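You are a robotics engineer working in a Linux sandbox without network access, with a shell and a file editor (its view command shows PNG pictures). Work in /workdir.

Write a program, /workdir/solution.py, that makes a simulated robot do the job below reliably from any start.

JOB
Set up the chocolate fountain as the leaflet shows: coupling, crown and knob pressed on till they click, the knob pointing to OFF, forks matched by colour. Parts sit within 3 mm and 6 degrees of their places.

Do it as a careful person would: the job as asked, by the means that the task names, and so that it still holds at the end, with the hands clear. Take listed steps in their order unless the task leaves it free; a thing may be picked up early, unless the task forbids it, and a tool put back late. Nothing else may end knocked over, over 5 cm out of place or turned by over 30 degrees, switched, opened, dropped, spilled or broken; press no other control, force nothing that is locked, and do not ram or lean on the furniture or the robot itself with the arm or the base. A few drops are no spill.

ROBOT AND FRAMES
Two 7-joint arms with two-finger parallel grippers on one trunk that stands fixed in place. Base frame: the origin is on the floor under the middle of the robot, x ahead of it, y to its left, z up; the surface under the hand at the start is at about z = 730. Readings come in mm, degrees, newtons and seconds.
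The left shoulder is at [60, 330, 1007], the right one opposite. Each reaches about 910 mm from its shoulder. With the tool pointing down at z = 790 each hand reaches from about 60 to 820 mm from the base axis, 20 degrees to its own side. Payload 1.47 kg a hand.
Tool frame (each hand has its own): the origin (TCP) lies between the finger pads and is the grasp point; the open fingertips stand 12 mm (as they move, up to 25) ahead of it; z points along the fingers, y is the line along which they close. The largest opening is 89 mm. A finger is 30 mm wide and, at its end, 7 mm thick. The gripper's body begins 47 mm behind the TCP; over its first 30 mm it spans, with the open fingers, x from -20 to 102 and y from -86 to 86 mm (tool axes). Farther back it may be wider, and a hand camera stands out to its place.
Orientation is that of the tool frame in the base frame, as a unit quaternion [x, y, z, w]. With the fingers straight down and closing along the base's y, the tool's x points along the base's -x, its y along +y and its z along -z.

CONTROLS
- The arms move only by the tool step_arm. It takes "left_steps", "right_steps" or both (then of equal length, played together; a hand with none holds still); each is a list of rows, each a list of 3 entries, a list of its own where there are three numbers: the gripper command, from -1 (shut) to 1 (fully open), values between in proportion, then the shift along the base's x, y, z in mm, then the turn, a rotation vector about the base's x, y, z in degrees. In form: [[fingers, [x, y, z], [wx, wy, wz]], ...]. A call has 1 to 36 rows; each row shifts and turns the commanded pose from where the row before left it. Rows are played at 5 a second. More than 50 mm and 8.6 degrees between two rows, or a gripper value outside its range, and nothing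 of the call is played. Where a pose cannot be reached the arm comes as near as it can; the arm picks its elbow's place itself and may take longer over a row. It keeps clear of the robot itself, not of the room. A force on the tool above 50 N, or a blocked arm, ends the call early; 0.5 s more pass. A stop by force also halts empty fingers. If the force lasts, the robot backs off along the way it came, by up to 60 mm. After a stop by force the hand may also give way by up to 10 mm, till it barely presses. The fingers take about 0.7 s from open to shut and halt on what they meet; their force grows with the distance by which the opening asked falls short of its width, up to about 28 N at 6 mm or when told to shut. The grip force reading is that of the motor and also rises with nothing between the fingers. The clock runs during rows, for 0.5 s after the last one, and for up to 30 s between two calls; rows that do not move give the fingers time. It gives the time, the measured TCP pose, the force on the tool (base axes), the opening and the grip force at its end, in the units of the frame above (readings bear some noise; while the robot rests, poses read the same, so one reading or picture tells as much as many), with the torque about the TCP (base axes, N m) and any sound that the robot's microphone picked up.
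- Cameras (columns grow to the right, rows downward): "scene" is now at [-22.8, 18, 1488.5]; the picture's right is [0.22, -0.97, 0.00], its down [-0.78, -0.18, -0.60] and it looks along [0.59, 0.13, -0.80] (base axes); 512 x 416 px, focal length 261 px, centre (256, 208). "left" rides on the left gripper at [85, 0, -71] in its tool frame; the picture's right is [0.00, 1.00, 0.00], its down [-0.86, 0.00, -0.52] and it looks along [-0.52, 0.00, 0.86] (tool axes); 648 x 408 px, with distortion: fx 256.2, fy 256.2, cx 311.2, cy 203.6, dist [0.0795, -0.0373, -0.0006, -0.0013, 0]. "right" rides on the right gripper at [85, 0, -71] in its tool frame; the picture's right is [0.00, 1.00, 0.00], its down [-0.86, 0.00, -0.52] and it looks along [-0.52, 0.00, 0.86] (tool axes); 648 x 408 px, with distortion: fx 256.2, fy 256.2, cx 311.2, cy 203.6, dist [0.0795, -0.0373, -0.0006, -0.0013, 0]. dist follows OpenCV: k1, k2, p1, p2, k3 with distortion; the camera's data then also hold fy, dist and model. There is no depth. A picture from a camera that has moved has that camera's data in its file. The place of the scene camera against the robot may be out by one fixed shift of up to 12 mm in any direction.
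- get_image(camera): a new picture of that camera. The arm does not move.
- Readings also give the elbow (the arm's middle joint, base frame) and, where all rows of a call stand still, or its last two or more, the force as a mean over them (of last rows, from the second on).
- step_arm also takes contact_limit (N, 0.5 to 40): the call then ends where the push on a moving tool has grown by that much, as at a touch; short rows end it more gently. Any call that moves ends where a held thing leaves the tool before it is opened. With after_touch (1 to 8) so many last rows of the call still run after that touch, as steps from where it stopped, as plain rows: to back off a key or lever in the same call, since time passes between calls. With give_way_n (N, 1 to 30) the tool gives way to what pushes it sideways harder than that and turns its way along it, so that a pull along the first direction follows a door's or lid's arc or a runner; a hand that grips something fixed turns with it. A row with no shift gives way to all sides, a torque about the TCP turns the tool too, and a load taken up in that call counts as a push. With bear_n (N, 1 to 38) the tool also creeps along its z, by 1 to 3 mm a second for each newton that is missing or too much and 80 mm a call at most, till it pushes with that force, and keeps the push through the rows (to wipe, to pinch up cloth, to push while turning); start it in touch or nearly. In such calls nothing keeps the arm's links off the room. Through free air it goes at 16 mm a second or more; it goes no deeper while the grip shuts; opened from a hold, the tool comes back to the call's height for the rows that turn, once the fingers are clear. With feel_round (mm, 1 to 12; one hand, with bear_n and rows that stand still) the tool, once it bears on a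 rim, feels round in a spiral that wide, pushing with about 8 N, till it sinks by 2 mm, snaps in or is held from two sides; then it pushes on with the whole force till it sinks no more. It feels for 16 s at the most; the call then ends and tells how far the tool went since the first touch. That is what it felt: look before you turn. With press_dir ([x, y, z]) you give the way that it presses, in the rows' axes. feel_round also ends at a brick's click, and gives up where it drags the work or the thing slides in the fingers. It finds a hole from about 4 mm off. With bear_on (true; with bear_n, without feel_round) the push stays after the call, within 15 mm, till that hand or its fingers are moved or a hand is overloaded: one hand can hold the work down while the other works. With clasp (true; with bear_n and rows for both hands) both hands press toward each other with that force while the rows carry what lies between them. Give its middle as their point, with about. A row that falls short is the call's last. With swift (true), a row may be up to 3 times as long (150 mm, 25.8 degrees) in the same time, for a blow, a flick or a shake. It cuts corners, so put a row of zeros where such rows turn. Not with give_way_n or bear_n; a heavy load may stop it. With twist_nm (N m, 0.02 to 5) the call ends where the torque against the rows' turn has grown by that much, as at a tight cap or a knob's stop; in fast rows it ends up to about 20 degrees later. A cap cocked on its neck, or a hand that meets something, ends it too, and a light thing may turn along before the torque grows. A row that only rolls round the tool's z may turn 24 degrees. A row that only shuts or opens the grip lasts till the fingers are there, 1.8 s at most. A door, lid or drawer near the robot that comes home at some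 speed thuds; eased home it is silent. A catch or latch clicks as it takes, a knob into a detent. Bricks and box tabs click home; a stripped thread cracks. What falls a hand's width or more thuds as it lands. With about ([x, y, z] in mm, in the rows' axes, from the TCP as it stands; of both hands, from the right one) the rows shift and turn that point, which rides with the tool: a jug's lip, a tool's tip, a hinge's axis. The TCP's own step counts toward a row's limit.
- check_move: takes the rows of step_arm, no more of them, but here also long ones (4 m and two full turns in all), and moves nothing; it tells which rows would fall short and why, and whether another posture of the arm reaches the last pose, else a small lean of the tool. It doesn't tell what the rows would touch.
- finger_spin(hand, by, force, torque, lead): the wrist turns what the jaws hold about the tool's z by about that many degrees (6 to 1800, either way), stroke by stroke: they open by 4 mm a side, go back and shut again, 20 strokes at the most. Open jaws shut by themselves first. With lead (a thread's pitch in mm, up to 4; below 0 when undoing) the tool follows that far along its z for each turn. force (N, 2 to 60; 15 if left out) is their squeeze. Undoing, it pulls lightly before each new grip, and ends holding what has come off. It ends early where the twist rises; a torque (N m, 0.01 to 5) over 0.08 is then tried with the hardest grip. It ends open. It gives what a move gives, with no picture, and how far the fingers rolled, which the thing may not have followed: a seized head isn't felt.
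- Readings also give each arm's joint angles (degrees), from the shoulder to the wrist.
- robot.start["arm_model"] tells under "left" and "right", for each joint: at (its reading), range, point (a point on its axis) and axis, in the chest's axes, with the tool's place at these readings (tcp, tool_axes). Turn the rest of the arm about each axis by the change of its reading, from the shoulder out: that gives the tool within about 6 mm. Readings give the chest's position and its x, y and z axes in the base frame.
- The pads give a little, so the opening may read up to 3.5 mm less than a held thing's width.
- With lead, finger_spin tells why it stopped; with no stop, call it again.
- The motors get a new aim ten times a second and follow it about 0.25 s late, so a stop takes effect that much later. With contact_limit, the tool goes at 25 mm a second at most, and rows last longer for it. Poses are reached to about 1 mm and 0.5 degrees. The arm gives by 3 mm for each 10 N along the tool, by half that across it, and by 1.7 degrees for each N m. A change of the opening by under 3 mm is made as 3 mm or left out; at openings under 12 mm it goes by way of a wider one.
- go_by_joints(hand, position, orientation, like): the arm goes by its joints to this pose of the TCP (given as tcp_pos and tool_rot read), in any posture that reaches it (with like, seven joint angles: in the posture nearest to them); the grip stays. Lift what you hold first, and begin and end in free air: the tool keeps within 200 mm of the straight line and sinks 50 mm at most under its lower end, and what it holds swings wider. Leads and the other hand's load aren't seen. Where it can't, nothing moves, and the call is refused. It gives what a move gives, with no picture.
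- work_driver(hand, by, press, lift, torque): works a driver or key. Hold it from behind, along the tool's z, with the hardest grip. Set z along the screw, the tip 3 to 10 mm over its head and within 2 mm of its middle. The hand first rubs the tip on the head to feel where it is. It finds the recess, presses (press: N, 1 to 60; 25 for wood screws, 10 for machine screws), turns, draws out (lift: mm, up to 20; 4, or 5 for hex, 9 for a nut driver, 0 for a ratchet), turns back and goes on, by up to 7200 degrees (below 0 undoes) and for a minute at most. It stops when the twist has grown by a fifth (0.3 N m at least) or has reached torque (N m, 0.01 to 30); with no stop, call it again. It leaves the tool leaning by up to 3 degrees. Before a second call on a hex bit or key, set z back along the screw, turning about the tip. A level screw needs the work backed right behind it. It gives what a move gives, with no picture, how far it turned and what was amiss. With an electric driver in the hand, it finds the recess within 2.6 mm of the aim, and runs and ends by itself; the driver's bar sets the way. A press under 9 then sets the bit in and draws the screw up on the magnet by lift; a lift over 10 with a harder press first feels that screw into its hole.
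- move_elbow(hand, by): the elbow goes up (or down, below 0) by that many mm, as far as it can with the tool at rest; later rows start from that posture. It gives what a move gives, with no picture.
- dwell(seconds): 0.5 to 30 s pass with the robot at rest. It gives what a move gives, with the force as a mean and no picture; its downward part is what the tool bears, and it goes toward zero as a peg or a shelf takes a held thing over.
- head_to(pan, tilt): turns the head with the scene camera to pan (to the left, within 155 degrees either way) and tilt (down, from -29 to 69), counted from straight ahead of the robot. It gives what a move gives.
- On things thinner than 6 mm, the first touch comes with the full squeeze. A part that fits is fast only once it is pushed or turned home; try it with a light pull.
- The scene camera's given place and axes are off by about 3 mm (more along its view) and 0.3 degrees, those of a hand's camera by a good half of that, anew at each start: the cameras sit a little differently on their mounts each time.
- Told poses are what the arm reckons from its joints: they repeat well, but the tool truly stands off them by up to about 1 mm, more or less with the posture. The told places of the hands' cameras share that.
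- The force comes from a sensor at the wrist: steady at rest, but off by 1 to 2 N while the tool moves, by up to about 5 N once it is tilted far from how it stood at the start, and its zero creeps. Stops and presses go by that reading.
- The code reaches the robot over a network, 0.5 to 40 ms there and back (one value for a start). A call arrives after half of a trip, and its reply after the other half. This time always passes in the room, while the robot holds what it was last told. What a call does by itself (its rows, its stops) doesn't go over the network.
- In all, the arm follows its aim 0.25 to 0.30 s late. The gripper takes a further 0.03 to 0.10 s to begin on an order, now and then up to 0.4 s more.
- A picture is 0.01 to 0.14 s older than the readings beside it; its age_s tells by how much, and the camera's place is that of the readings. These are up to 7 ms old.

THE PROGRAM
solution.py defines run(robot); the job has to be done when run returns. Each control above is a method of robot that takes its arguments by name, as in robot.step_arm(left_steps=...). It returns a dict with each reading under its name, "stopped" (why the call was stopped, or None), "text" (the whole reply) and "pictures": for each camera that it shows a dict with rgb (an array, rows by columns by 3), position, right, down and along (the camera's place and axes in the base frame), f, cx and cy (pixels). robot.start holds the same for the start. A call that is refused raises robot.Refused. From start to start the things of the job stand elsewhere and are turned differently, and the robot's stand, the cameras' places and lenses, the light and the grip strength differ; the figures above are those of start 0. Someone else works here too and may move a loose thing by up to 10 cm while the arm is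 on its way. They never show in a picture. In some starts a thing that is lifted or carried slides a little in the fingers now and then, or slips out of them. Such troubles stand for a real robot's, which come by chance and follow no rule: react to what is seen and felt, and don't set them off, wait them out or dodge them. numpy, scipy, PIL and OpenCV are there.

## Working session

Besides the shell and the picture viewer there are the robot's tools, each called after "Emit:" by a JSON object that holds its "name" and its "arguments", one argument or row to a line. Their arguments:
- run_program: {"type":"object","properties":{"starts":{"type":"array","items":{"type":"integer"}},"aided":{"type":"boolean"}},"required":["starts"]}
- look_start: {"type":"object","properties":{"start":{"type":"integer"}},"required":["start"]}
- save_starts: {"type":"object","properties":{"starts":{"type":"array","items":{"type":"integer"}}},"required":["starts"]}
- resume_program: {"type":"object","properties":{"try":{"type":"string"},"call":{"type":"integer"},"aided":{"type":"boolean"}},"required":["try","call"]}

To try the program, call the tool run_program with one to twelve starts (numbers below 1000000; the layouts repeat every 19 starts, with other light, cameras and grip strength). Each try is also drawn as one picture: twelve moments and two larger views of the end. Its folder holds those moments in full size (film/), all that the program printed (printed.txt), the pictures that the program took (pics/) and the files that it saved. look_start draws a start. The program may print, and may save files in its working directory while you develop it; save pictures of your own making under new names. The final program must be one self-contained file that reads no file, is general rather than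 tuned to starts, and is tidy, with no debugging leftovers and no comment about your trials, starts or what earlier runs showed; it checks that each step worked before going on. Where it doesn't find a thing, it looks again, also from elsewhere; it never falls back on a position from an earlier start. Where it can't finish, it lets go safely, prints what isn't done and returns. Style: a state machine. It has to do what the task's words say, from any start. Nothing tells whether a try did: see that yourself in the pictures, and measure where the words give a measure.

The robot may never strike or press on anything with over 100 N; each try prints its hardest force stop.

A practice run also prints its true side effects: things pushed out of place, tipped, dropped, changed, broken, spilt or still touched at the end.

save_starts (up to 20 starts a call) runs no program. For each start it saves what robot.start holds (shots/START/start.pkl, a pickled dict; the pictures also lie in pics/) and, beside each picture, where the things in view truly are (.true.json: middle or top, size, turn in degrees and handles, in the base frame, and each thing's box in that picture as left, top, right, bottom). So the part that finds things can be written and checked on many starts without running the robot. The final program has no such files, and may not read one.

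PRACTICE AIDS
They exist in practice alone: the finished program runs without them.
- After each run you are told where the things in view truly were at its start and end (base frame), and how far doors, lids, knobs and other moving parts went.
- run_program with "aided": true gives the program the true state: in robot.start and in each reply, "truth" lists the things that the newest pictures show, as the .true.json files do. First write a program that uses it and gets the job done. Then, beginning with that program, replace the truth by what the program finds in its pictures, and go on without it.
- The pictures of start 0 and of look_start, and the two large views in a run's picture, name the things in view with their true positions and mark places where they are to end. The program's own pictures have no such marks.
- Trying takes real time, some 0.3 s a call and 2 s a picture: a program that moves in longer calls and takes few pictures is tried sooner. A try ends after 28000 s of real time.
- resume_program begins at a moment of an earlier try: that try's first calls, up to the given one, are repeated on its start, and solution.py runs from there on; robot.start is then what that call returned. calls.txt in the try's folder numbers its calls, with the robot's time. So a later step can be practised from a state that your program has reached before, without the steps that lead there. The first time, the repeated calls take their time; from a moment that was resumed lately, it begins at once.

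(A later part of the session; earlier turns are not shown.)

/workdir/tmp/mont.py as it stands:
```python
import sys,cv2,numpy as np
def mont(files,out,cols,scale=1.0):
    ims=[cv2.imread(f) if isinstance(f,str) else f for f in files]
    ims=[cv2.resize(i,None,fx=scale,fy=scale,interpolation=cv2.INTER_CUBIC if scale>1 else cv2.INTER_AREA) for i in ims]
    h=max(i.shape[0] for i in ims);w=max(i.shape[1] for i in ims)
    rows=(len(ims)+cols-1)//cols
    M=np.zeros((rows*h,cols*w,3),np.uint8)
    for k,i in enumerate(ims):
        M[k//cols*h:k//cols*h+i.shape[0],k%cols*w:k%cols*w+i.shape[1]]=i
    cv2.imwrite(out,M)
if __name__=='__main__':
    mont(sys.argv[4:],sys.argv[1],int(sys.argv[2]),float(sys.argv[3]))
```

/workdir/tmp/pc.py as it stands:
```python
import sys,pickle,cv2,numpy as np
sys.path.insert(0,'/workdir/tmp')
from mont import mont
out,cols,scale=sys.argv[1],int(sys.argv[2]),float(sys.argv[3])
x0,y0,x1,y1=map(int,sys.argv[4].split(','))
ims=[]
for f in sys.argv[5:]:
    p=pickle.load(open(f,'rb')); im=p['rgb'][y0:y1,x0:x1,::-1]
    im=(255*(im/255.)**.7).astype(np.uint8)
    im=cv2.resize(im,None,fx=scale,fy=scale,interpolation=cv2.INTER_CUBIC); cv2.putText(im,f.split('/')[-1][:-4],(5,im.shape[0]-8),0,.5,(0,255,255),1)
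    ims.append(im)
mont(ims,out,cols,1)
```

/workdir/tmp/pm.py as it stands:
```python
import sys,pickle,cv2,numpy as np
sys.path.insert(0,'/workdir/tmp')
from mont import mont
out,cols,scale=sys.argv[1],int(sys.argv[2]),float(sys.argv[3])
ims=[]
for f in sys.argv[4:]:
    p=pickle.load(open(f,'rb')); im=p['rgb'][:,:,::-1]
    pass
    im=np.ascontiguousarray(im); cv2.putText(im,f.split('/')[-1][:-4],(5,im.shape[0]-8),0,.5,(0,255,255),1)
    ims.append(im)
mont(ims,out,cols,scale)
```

View /workdir/start0/pics/000_scene.png

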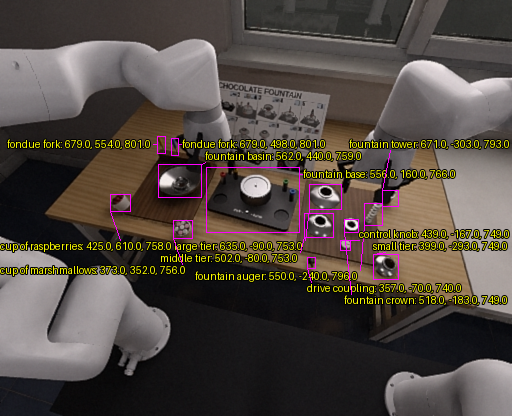

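```bash
cd /workdir && ls runs/007_start12 runs/005_start19 runs/003_start19 runs/004_start19 && python3 tmp/pm.py tmp/a.png 3 0.9 runs/007_start12/base*.pkl runs/007_start12/basin*.pkl runs/007_start12/ras0.pkl
```

```text
runs/003_start19:
auger0.pkl
auger1.pkl
calls.txt
coup0.pkl
coup1.pkl
coup2.pkl
crown0.pkl
film
film.png
knob0.pkl
knob1.pkl
large0.pkl
mid0.pkl
pics
printed.txt
shaft0.pkl
shaft1.pkl
small0.pkl
solution.py
stem0.pkl
stem1.pkl
tower0.pkl
tower1.pkl

runs/004_start19:
calls.txt
film
film.png
g0.pkl
g1.pkl
g2.pkl
g3.pkl
g4_0.pkl
g4_25.pkl
g4_55.pkl
g4_89.pkl
g5.pkl
g6.pkl
o0left.pkl
o0right.pkl
o1left.pkl
o1right.pkl
pics
printed.txt
sc.pkl
self_0.pkl
self_25.pkl
self_55.pkl
self_89.pkl
solution.py

runs/005_start19:
auger_0.pkl
auger_1.pkl
auger_2.pkl
auger_3.pkl
auger_at.pkl
auger_held.pkl
auger_pre.pkl
calls.txt
coup_0.pkl
coup_1.pkl
coup_2.pkl
coup_3.pkl
coup_at.pkl
coup_held.pkl
coup_pre.pkl
crown_0.pkl
crown_1.pkl
crown_2.pkl
crown_3.pkl
crown_at.pkl
crown_held.pkl
crown_pre.pkl
film
film.png
knob_0.pkl
knob_1.pkl
knob_2.pkl
knob_3.pkl
knob_at.pkl
knob_held.pkl
knob_pre.pkl
large_0.pkl
large_1.pkl
large_2.pkl
large_3.pkl
large_at.pkl
large_held.pkl
large_pre.pkl
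middle_0.pkl
middle_1.pkl
middle_2.pkl
middle_3.pkl
middle_at.pkl
middle_held.pkl
middle_pre.pkl
pics
printed.txt
solution.py
tower_0.pkl
tower_1.pkl
tower_2.pkl
tower_3.pkl
tower_at.pkl
tower_held.pkl
tower_pre.pkl

runs/007_start12:
base0.pkl
base1.pkl
base2.pkl
base3.pkl
base4.pkl
basin0.pkl
basin1.pkl
basin2.pkl
calls.txt
film
film.png
mar0.pkl
mar1.pkl
pics
printed.txt
ras0.pkl
ras1.pkl
solution.py
sv0left.pkl
sv0right.pkl
sv1left.pkl
sv1right.pkl
sv2left.pkl
sv2right.pkl
sv3left.pkl
sv3right.pkl
```

View /workdir/tmp/a.png

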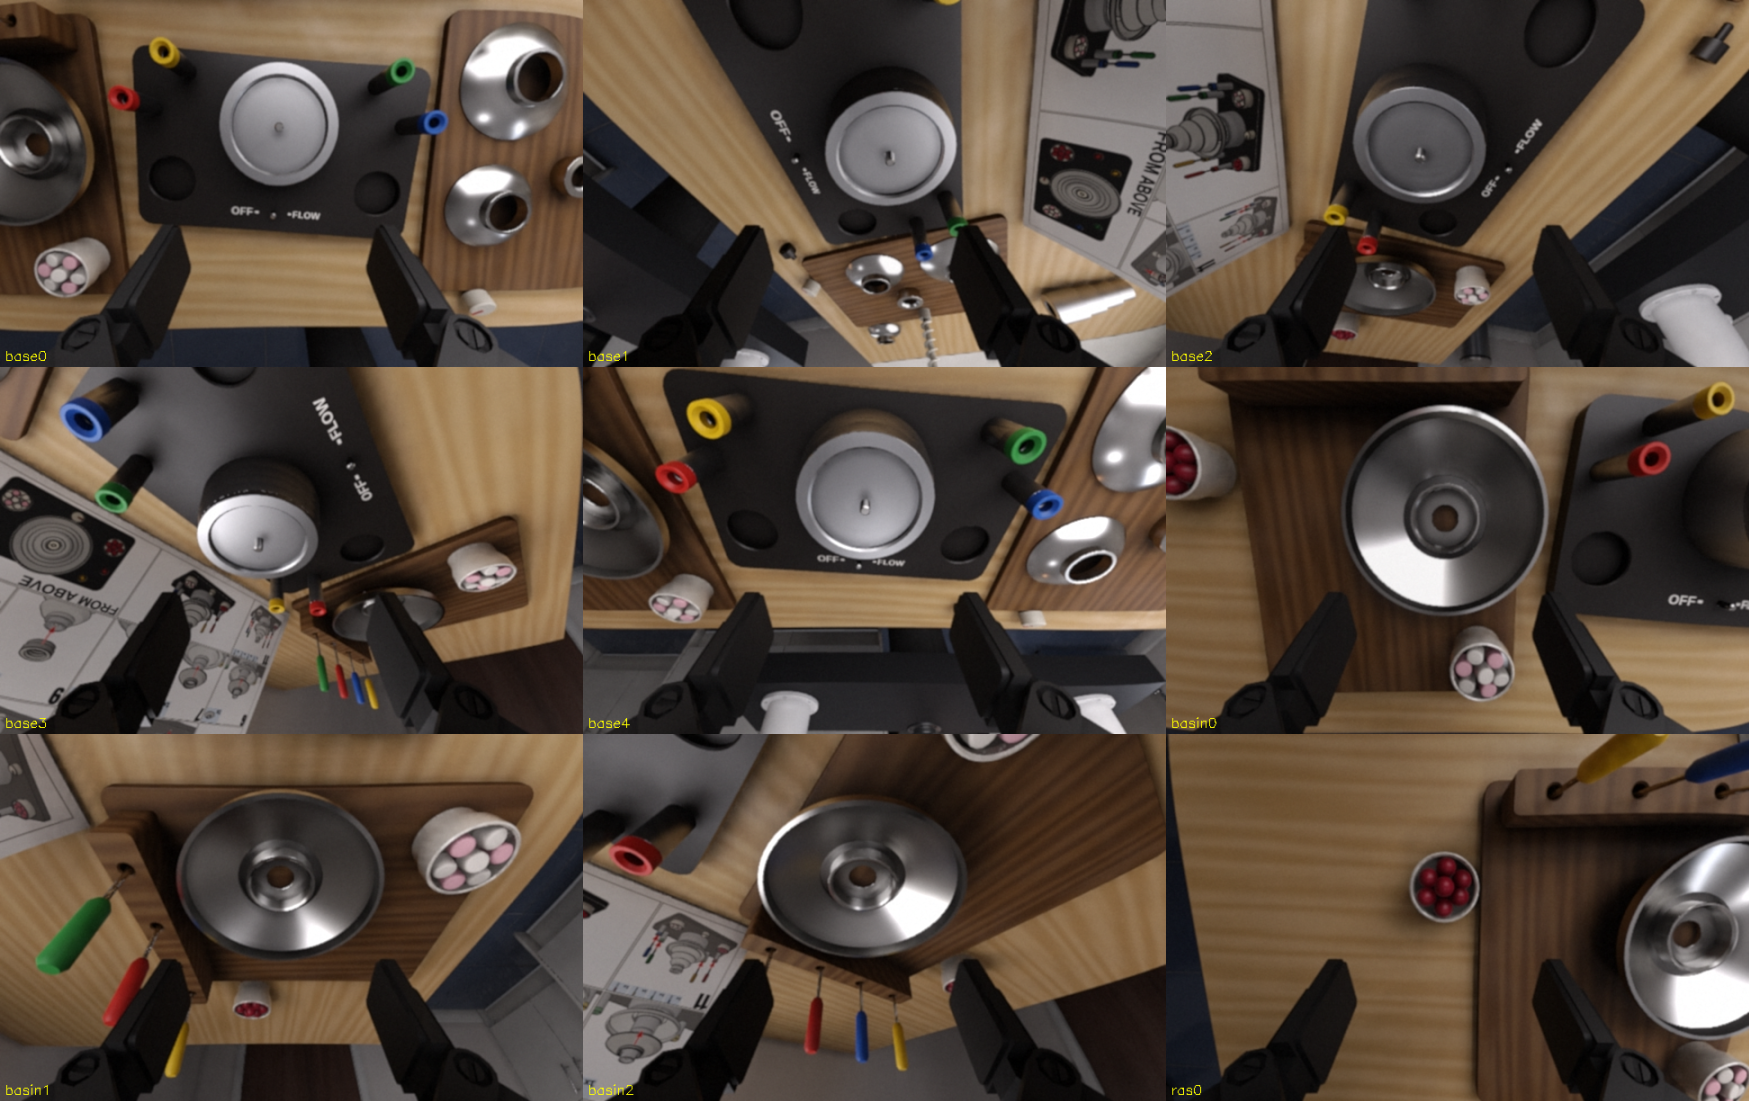

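```bash
cd /workdir && python3 tmp/pc.py tmp/a.png 3 3 220,60,430,260 runs/007_start12/base0.pkl runs/007_start12/base1.pkl runs/007_start12/base4.pkl runs/007_start12/basin0.pkl runs/007_start12/basin1.pkl runs/007_start12/basin2.pkl; python3 tmp/pm.py tmp/b.png 2 1.3 runs/003_start19/shaft0.pkl runs/003_start19/shaft1.pkl runs/003_start19/stem0.pkl runs/003_start19/stem1.pkl
```

```text
(no output)
```

View /workdir/tmp/a.png

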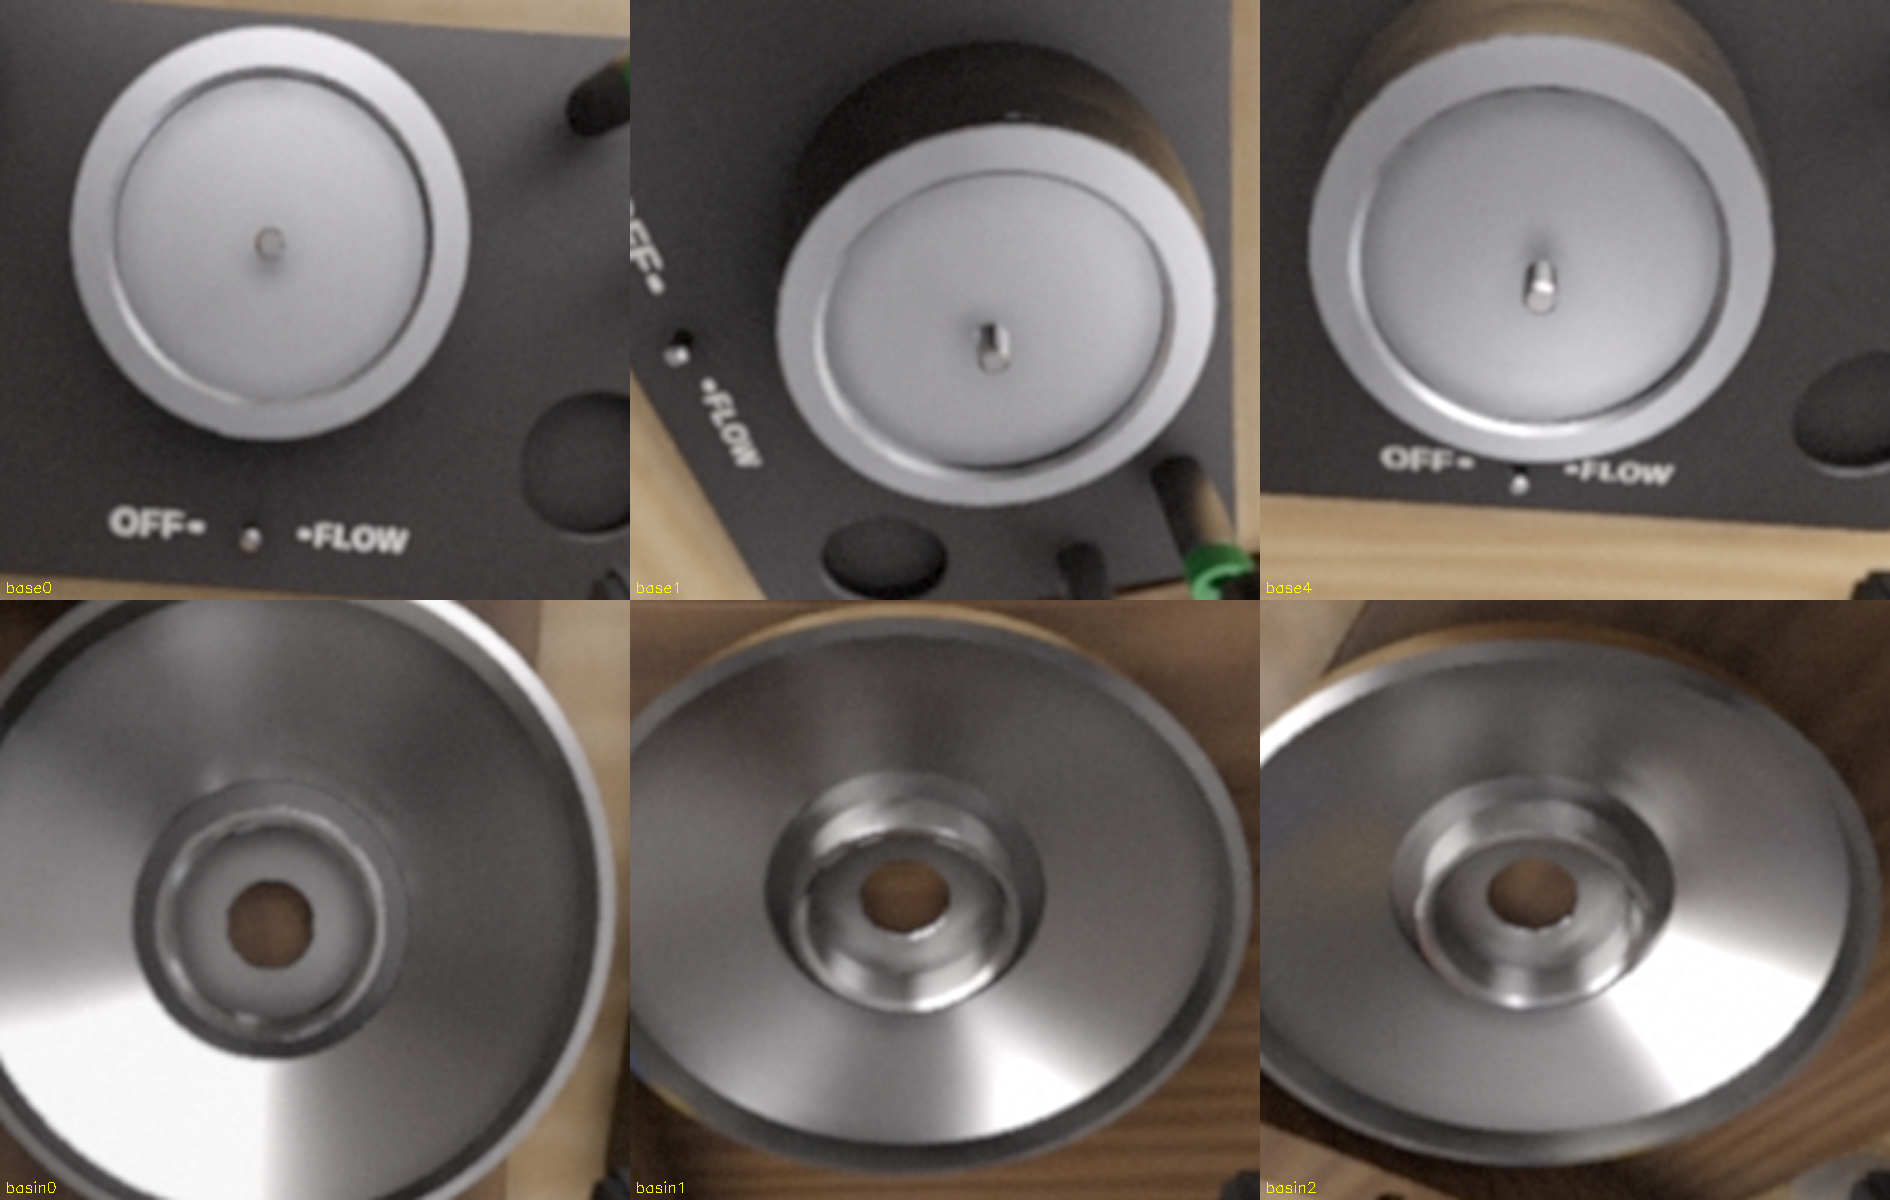

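View /workdir/tmp/b.png

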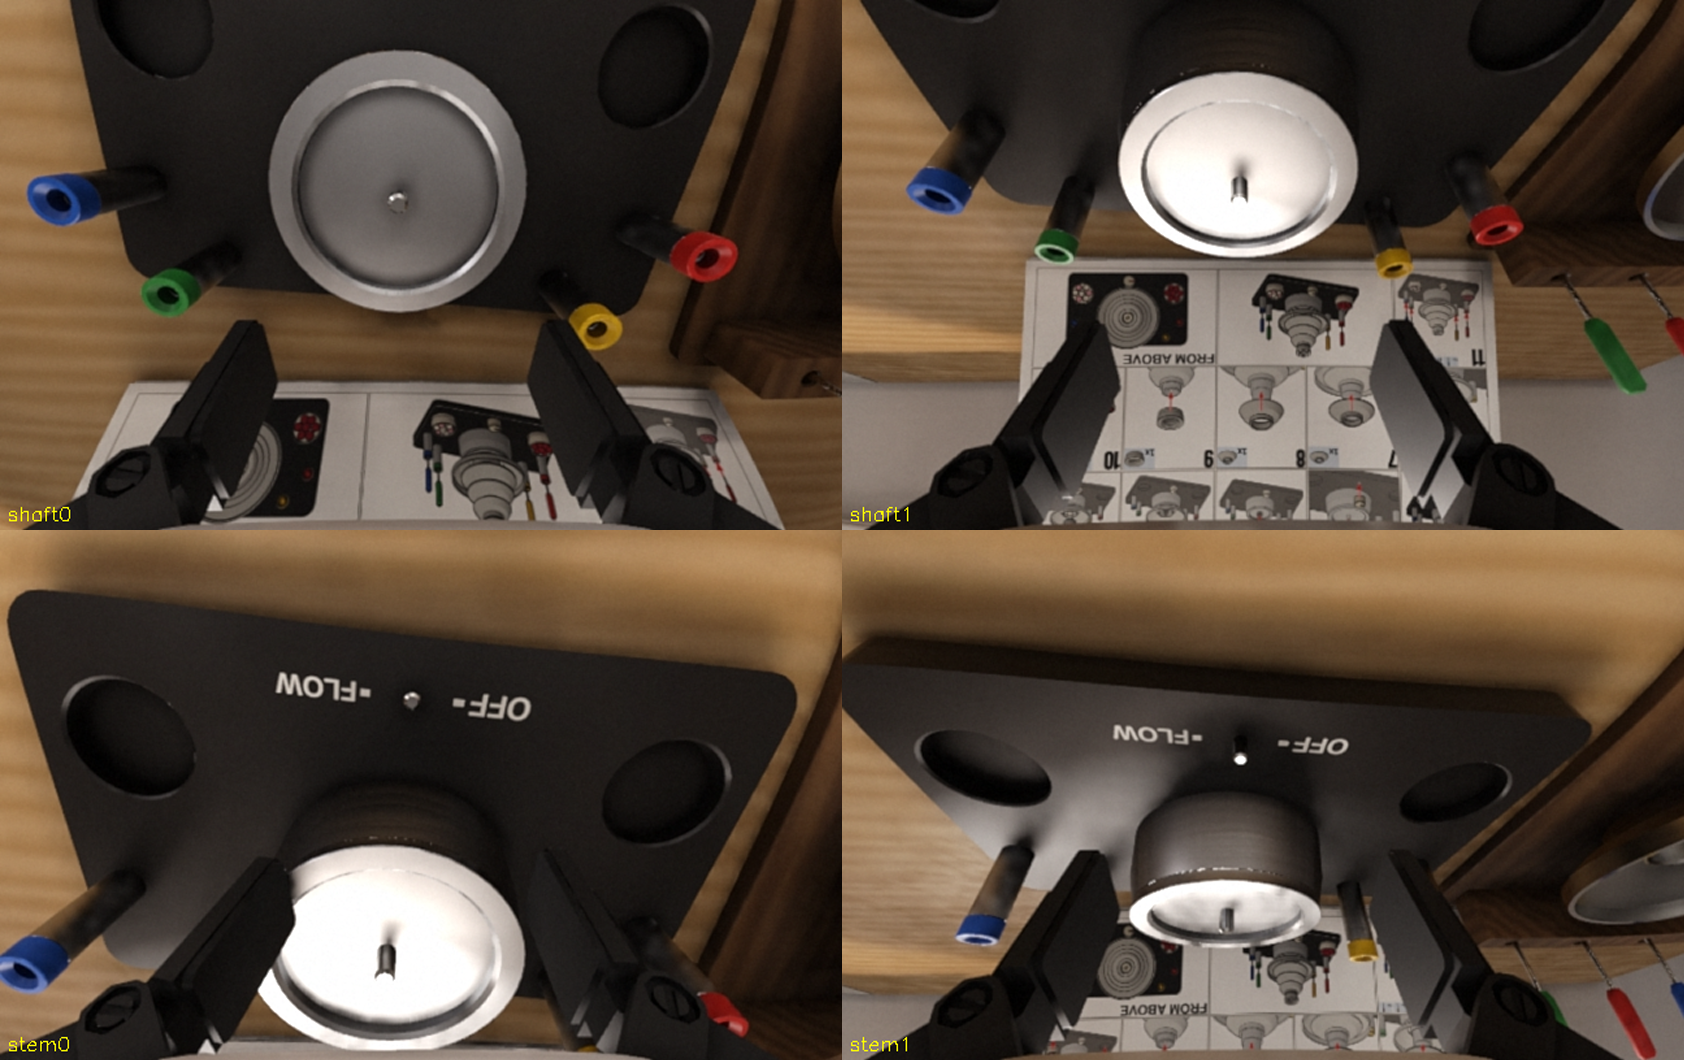

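```bash
cd /workdir && python3 tmp/pc.py tmp/a.png 3 3 40,230,250,408 runs/007_start12/ras0.pkl runs/007_start13/ras0.pkl runs/007_start14/ras0.pkl runs/007_start15/ras0.pkl runs/007_start16/ras0.pkl runs/007_start17/ras0.pkl; python3 tmp/pm.py tmp/b.png 2 1.2 runs/004_start19/self_*.pkl runs/004_start19/g4_89.pkl runs/004_start19/g4_25.pkl
```

```text
(no output)
```

View /workdir/tmp/a.png

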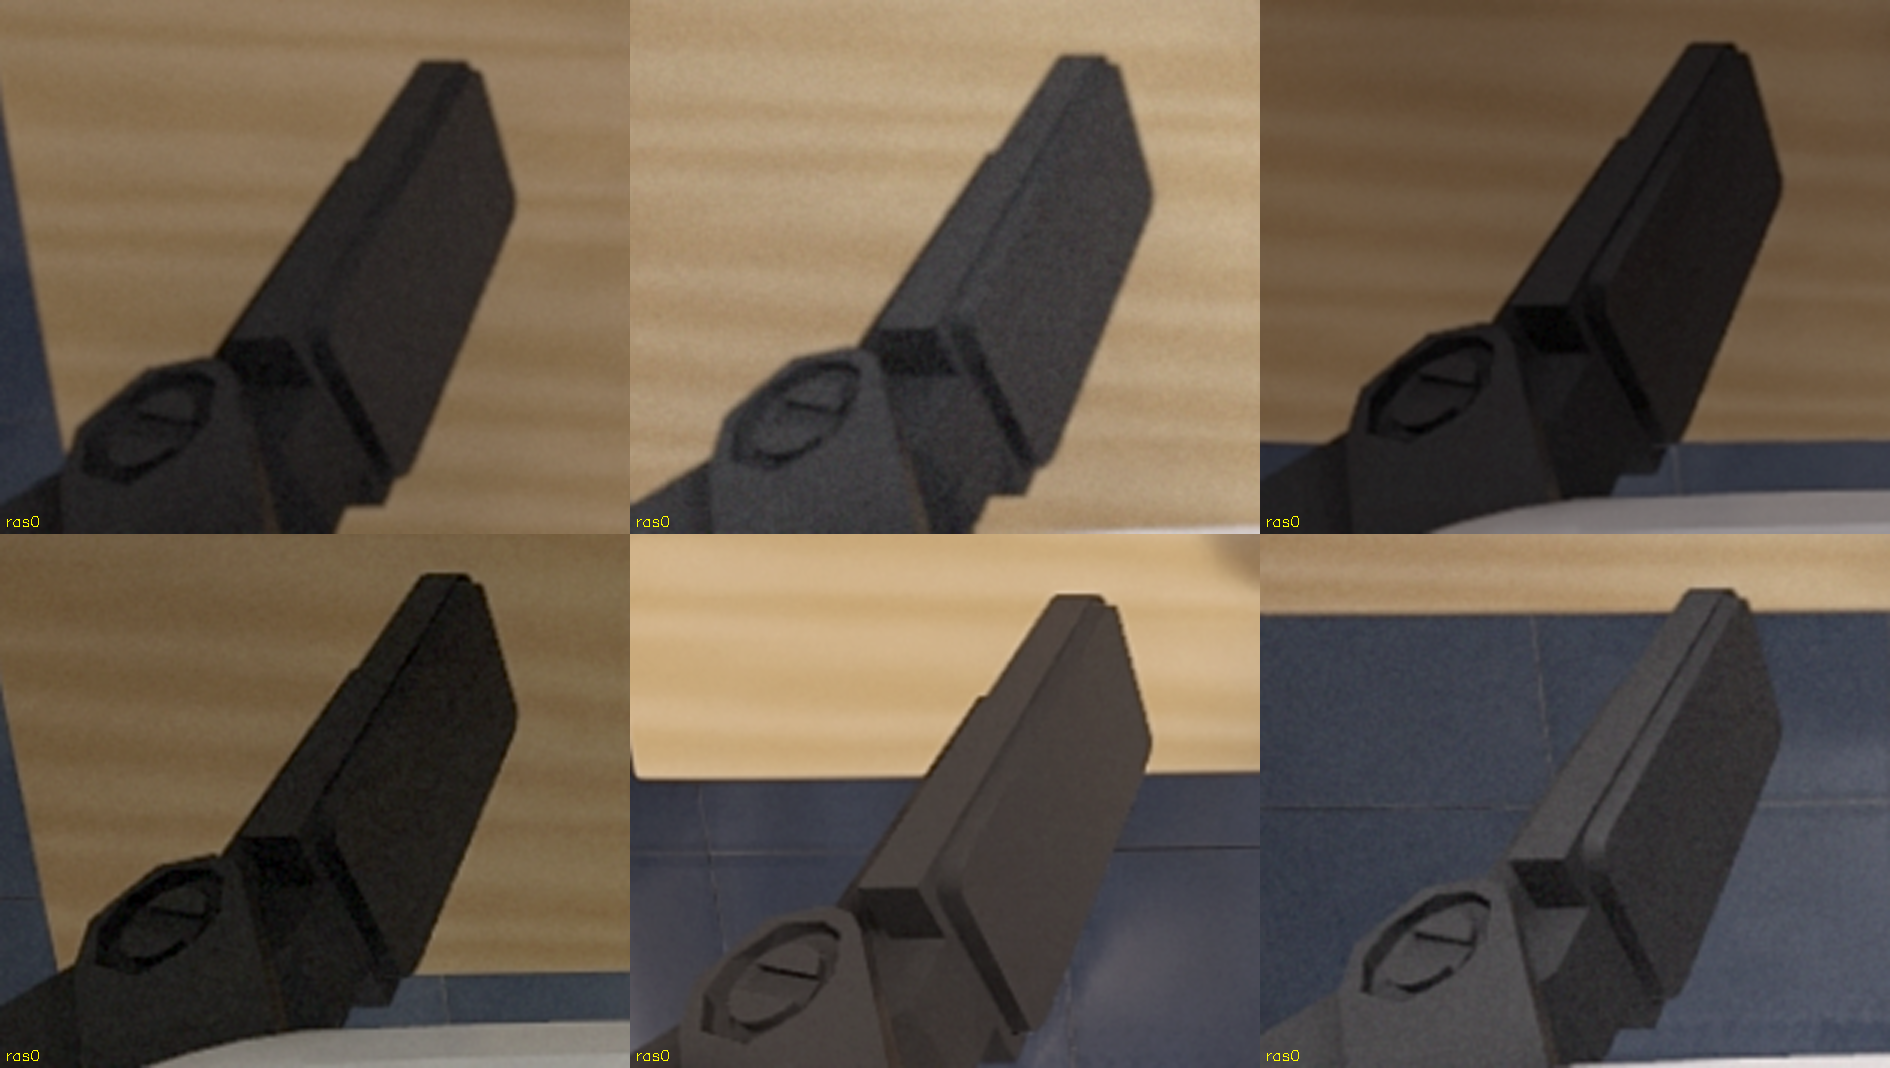

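View /workdir/tmp/b.png

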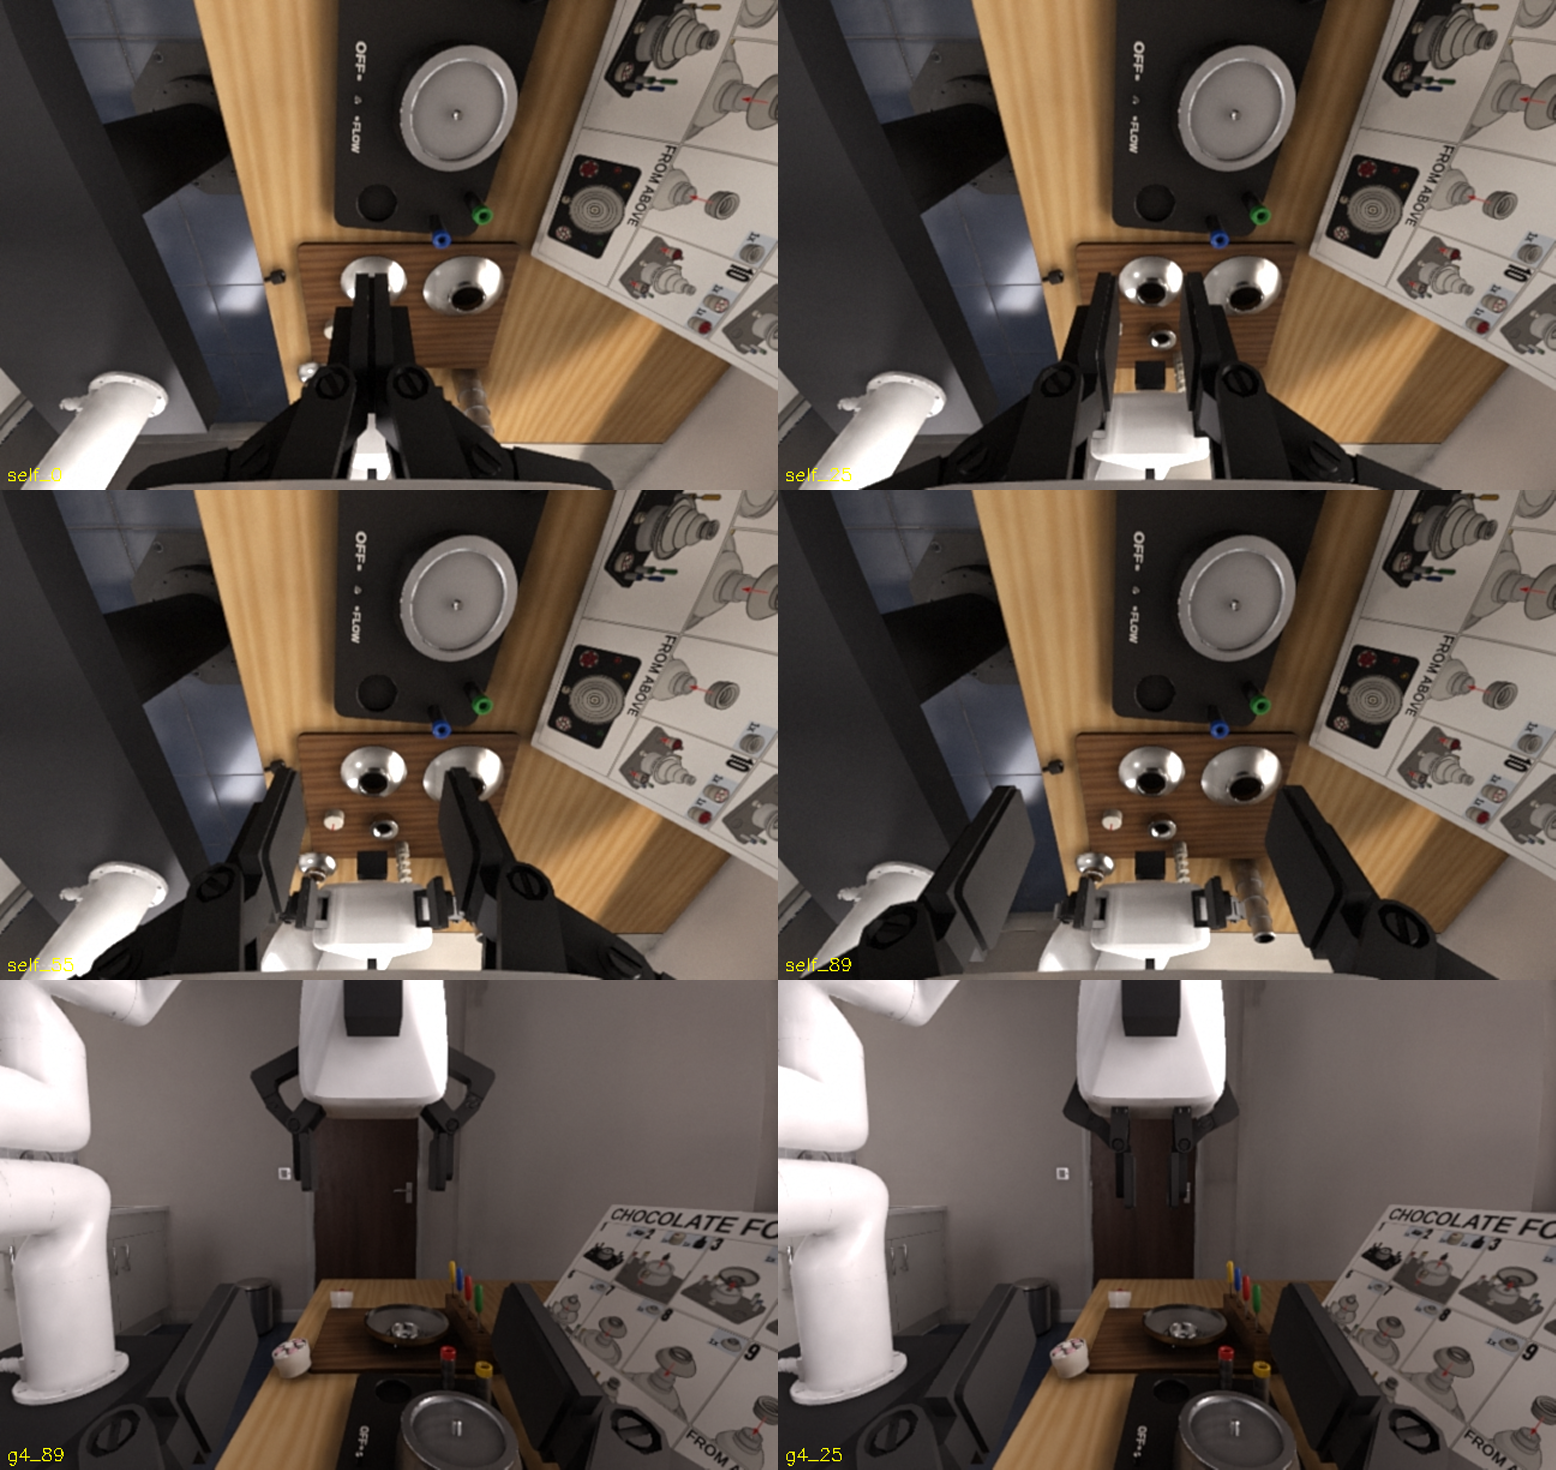

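```bash
mkdir -p /workdir/dev && cd /workdir/dev && cat > meas.py <<'EOF'
import numpy as np, cv2, pickle, glob
from scipy.spatial.transform import Rotation as Rot
from scipy.optimize import least_squares
class V:
    def __init__(s,f):
        p=pickle.load(open(f,'rb')); s.p=p; s.name=f
        s.K=np.array([[p['f'],0,p['cx']],[0,p.get('fy',p['f']),p['cy']],[0,0,1]])
        h,w=p['rgb'].shape[:2]
        mx,my=cv2.initUndistortRectifyMap(s.K,np.array(p.get('dist',[0]*5),float),None,s.K,(w,h),cv2.CV_32FC1)
        s.rgb=cv2.remap(p['rgb'],mx,my,cv2.INTER_CUBIC)
        s.valid=((mx>1)&(mx<w-2)&(my>1)&(my<h-2))
        s.F=cv2.GaussianBlur((s.rgb.astype(np.float32)+10)**.7,(0,0),.6)
        s.C=np.array(p['position'],float); s.R=np.array([p['right'],p['down'],p['along']],float).T
        m=np.ones((h,w),np.uint8)
        cv2.fillPoly(m,[np.array([[170,238],[205,238],[225,300],[185,408],[0,408],[60,345],[110,330]]),np.array([[452,238],[417,238],[397,300],[437,408],[647,408],[562,345],[512,330]]),np.array([[0,392],[647,392],[647,408],[0,408]])],0)
        s.free=s.valid&(m>0)
        s.truth={t['name']:t for t in p['truth'] or []}
    def proj(s,P,cal=None):
        Q=(P-s.C)@s.R
        if cal is not None: Q=(Q-cal[:3])@Rot.from_rotvec(np.radians(cal[3:])).as_matrix()
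        return Q[:,:2]/np.maximum(Q[:,2:],1)*s.K[[0,1],[0,1]]+s.K[:2,2]
    def search(s,uv,n,k,mask=None):
        mask=s.free if mask is None else mask
        t=np.arange(-k-1,k+1.01,.25)
        tt=np.c_[-n[:,1],n[:,0]]
        S=0
        for a in(-1,0,1):
            X=(uv[:,None]+a*tt[:,None]+t[None,:,None]*n[:,None]).astype(np.float32)
            S=S+cv2.remap(s.F,X[...,0],X[...,1],cv2.INTER_CUBIC)/3
        D=np.linalg.norm(S[:,4:]-S[:,:-4],axis=2); t=t[2:-2]
        pk=(D[:,1:-1]>=D[:,2:])&(D[:,1:-1]>D[:,:-2])
        W=np.where(pk,D[:,1:-1],0)*np.exp(-.5*(t[1:-1]/k)**2)
        i=W.argmax(1)+1; r=np.arange(len(uv))
        a,b,c=D[r,i-1],D[r,i],D[r,i+1]
        off=t[i]+.25*.5*(a-c)/np.minimum(a-2*b+c,-1e-6)
        iu=np.clip(np.round(uv).astype(int),0,[mask.shape[1]-1,mask.shape[0]-1])
        ok=(W.max(1)>0)&mask[iu[:,1],iu[:,0]]
        return np.where(ok,off,0),np.where(ok,b,0)
def circ(c,r,n=40):
    a=np.linspace(0,2*np.pi,n,endpoint=False)
    N=np.c_[np.cos(a),np.sin(a),0*a]
    return np.array(c)+r*N,np.c_[-np.sin(a),np.cos(a),0*a],N
def line(a,b,n=20):
    a,b=np.array(a,float),np.array(b,float);t=(np.arange(n)+.5)/n
    return a+t[:,None]*(b-a),np.tile((b-a)/np.linalg.norm(b-a),(n,1))
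def bundle(views,model,par,free,ks=(4,3,2,1.5,1.2),prior={},mask=None,thr=1.0):
    # model(par,view)->P,T,w,cal
    for k in ks:
        obs=[]
        for v in views:
            P,T,w,cal=model(par,v); uv=v.proj(P,cal); d=v.proj(P+.1*T,cal)-uv
            d/=np.linalg.norm(d,axis=1)[:,None]+1e-9; n=np.c_[d[:,1],-d[:,0]]
            off,st=v.search(uv,n,k,mask)
            obs.append((uv+off[:,None]*n,n,w*np.clip((st-thr*.5)/(2*thr),0,1)))
        def res(x):
            q=dict(par,**dict(zip(free,x))); o=[]
            for v,(e,n,w) in zip(views,obs):
                P,T,_,cal=model(q,v); o.append((((v.proj(P,cal)-e)*n).sum(1)*w)[w>0])
            o.append([np.clip((q[a]-m)/s,-50,50)*.3 for a,(m,s) in prior.items()])
            return np.concatenate(o)
        r=least_squares(res,[par[a] for a in free],loss='cauchy',f_scale=max(.3,k/5),max_nfev=6,diff_step=None)
        par=dict(par,**dict(zip(free,r.x)))
    return par,np.median(np.abs(r.fun))
def draw(v,P,w,cal,box=None,sc=3):
    uv=v.proj(P,cal)[w>0]
    if box is None:
        lo=np.maximum(uv.min(0)-12,0).astype(int); hi=np.minimum(uv.max(0)+12,[647,407]).astype(int); box=(*lo,*hi)
    x0,y0,x1,y1=box
    im=(255*(v.rgb[y0:y1,x0:x1,::-1]/255.)**.7).astype(np.uint8)
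    im=cv2.resize(im,None,fx=sc,fy=sc,interpolation=cv2.INTER_CUBIC)
    for u in uv: cv2.circle(im,(int(((u[0]-x0+.5)*sc-.5)*8),int(((u[1]-y0+.5)*sc-.5)*8)),8,(255,0,255),-1,cv2.LINE_AA,3)
    return im
EOF
cat > tri.py <<'EOF'
from meas import *
import sys
# rough triangulation of tube rings by colour
for s in (12,13,16):
  vs=[V(f'../runs/007_start{s}/base{i}.pkl') for i in range(5)]
  t=vs[0].truth['fountain base']; print(t)
  a=np.radians(t['yaw']+90); Rb=np.array([[np.cos(a),-np.sin(a),0],[np.sin(a),np.cos(a),0],[0,0,1]]); c=np.array(t['centre'][:2]+[730])
  # rectify at z=800 and z=750
  ims=[]
  if s==12:
    for z in (72,20):
      for v in (vs[0],vs[4]):
        X,Y=np.meshgrid(np.arange(110,-110,-1/3),np.arange(160,-160,-1/3),indexing='ij')
        P=np.c_[X.ravel(),Y.ravel(),0*X.ravel()+z]@Rb.T+c
        uv=v.proj(P).reshape(*X.shape,2).astype(np.float32)
        im=cv2.remap(v.rgb,uv[...,0],uv[...,1],cv2.INTER_CUBIC)[:,:,::-1]; im=(255*(im/255.)**.6).astype(np.uint8)
        for g in range(-100,101,50): cv2.line(im,(0,(110-g)*3),(999,(110-g)*3),(255,255,0),1)
        for g in range(-150,151,50): cv2.line(im,((160-g)*3,0),((160-g)*3,999),(255,255,0),1)
        ims.append(im)
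    sys.path.insert(0,'../tmp'); from mont import mont; mont(ims,'../tmp/a.png',2)
EOF
python3 tri.py
```

```text
{'name': 'fountain base', 'centre': [569.0, 159.0, 766.0], 'size': [300.0, 185.0, 72.0], 'yaw': -95.0, 'tilt': 0, 'foot_top_z': [730.0, 802.0]}
{'name': 'fountain base', 'centre': [571.0, 73.0, 766.0], 'size': [300.0, 185.0, 72.0], 'yaw': -93.0, 'tilt': 0, 'foot_top_z': [730.0, 802.0]}
{'name': 'fountain base', 'centre': [497.0, 160.0, 766.0], 'size': [300.0, 185.0, 72.0], 'yaw': -95.0, 'tilt': 0, 'foot_top_z': [730.0, 802.0]}
```

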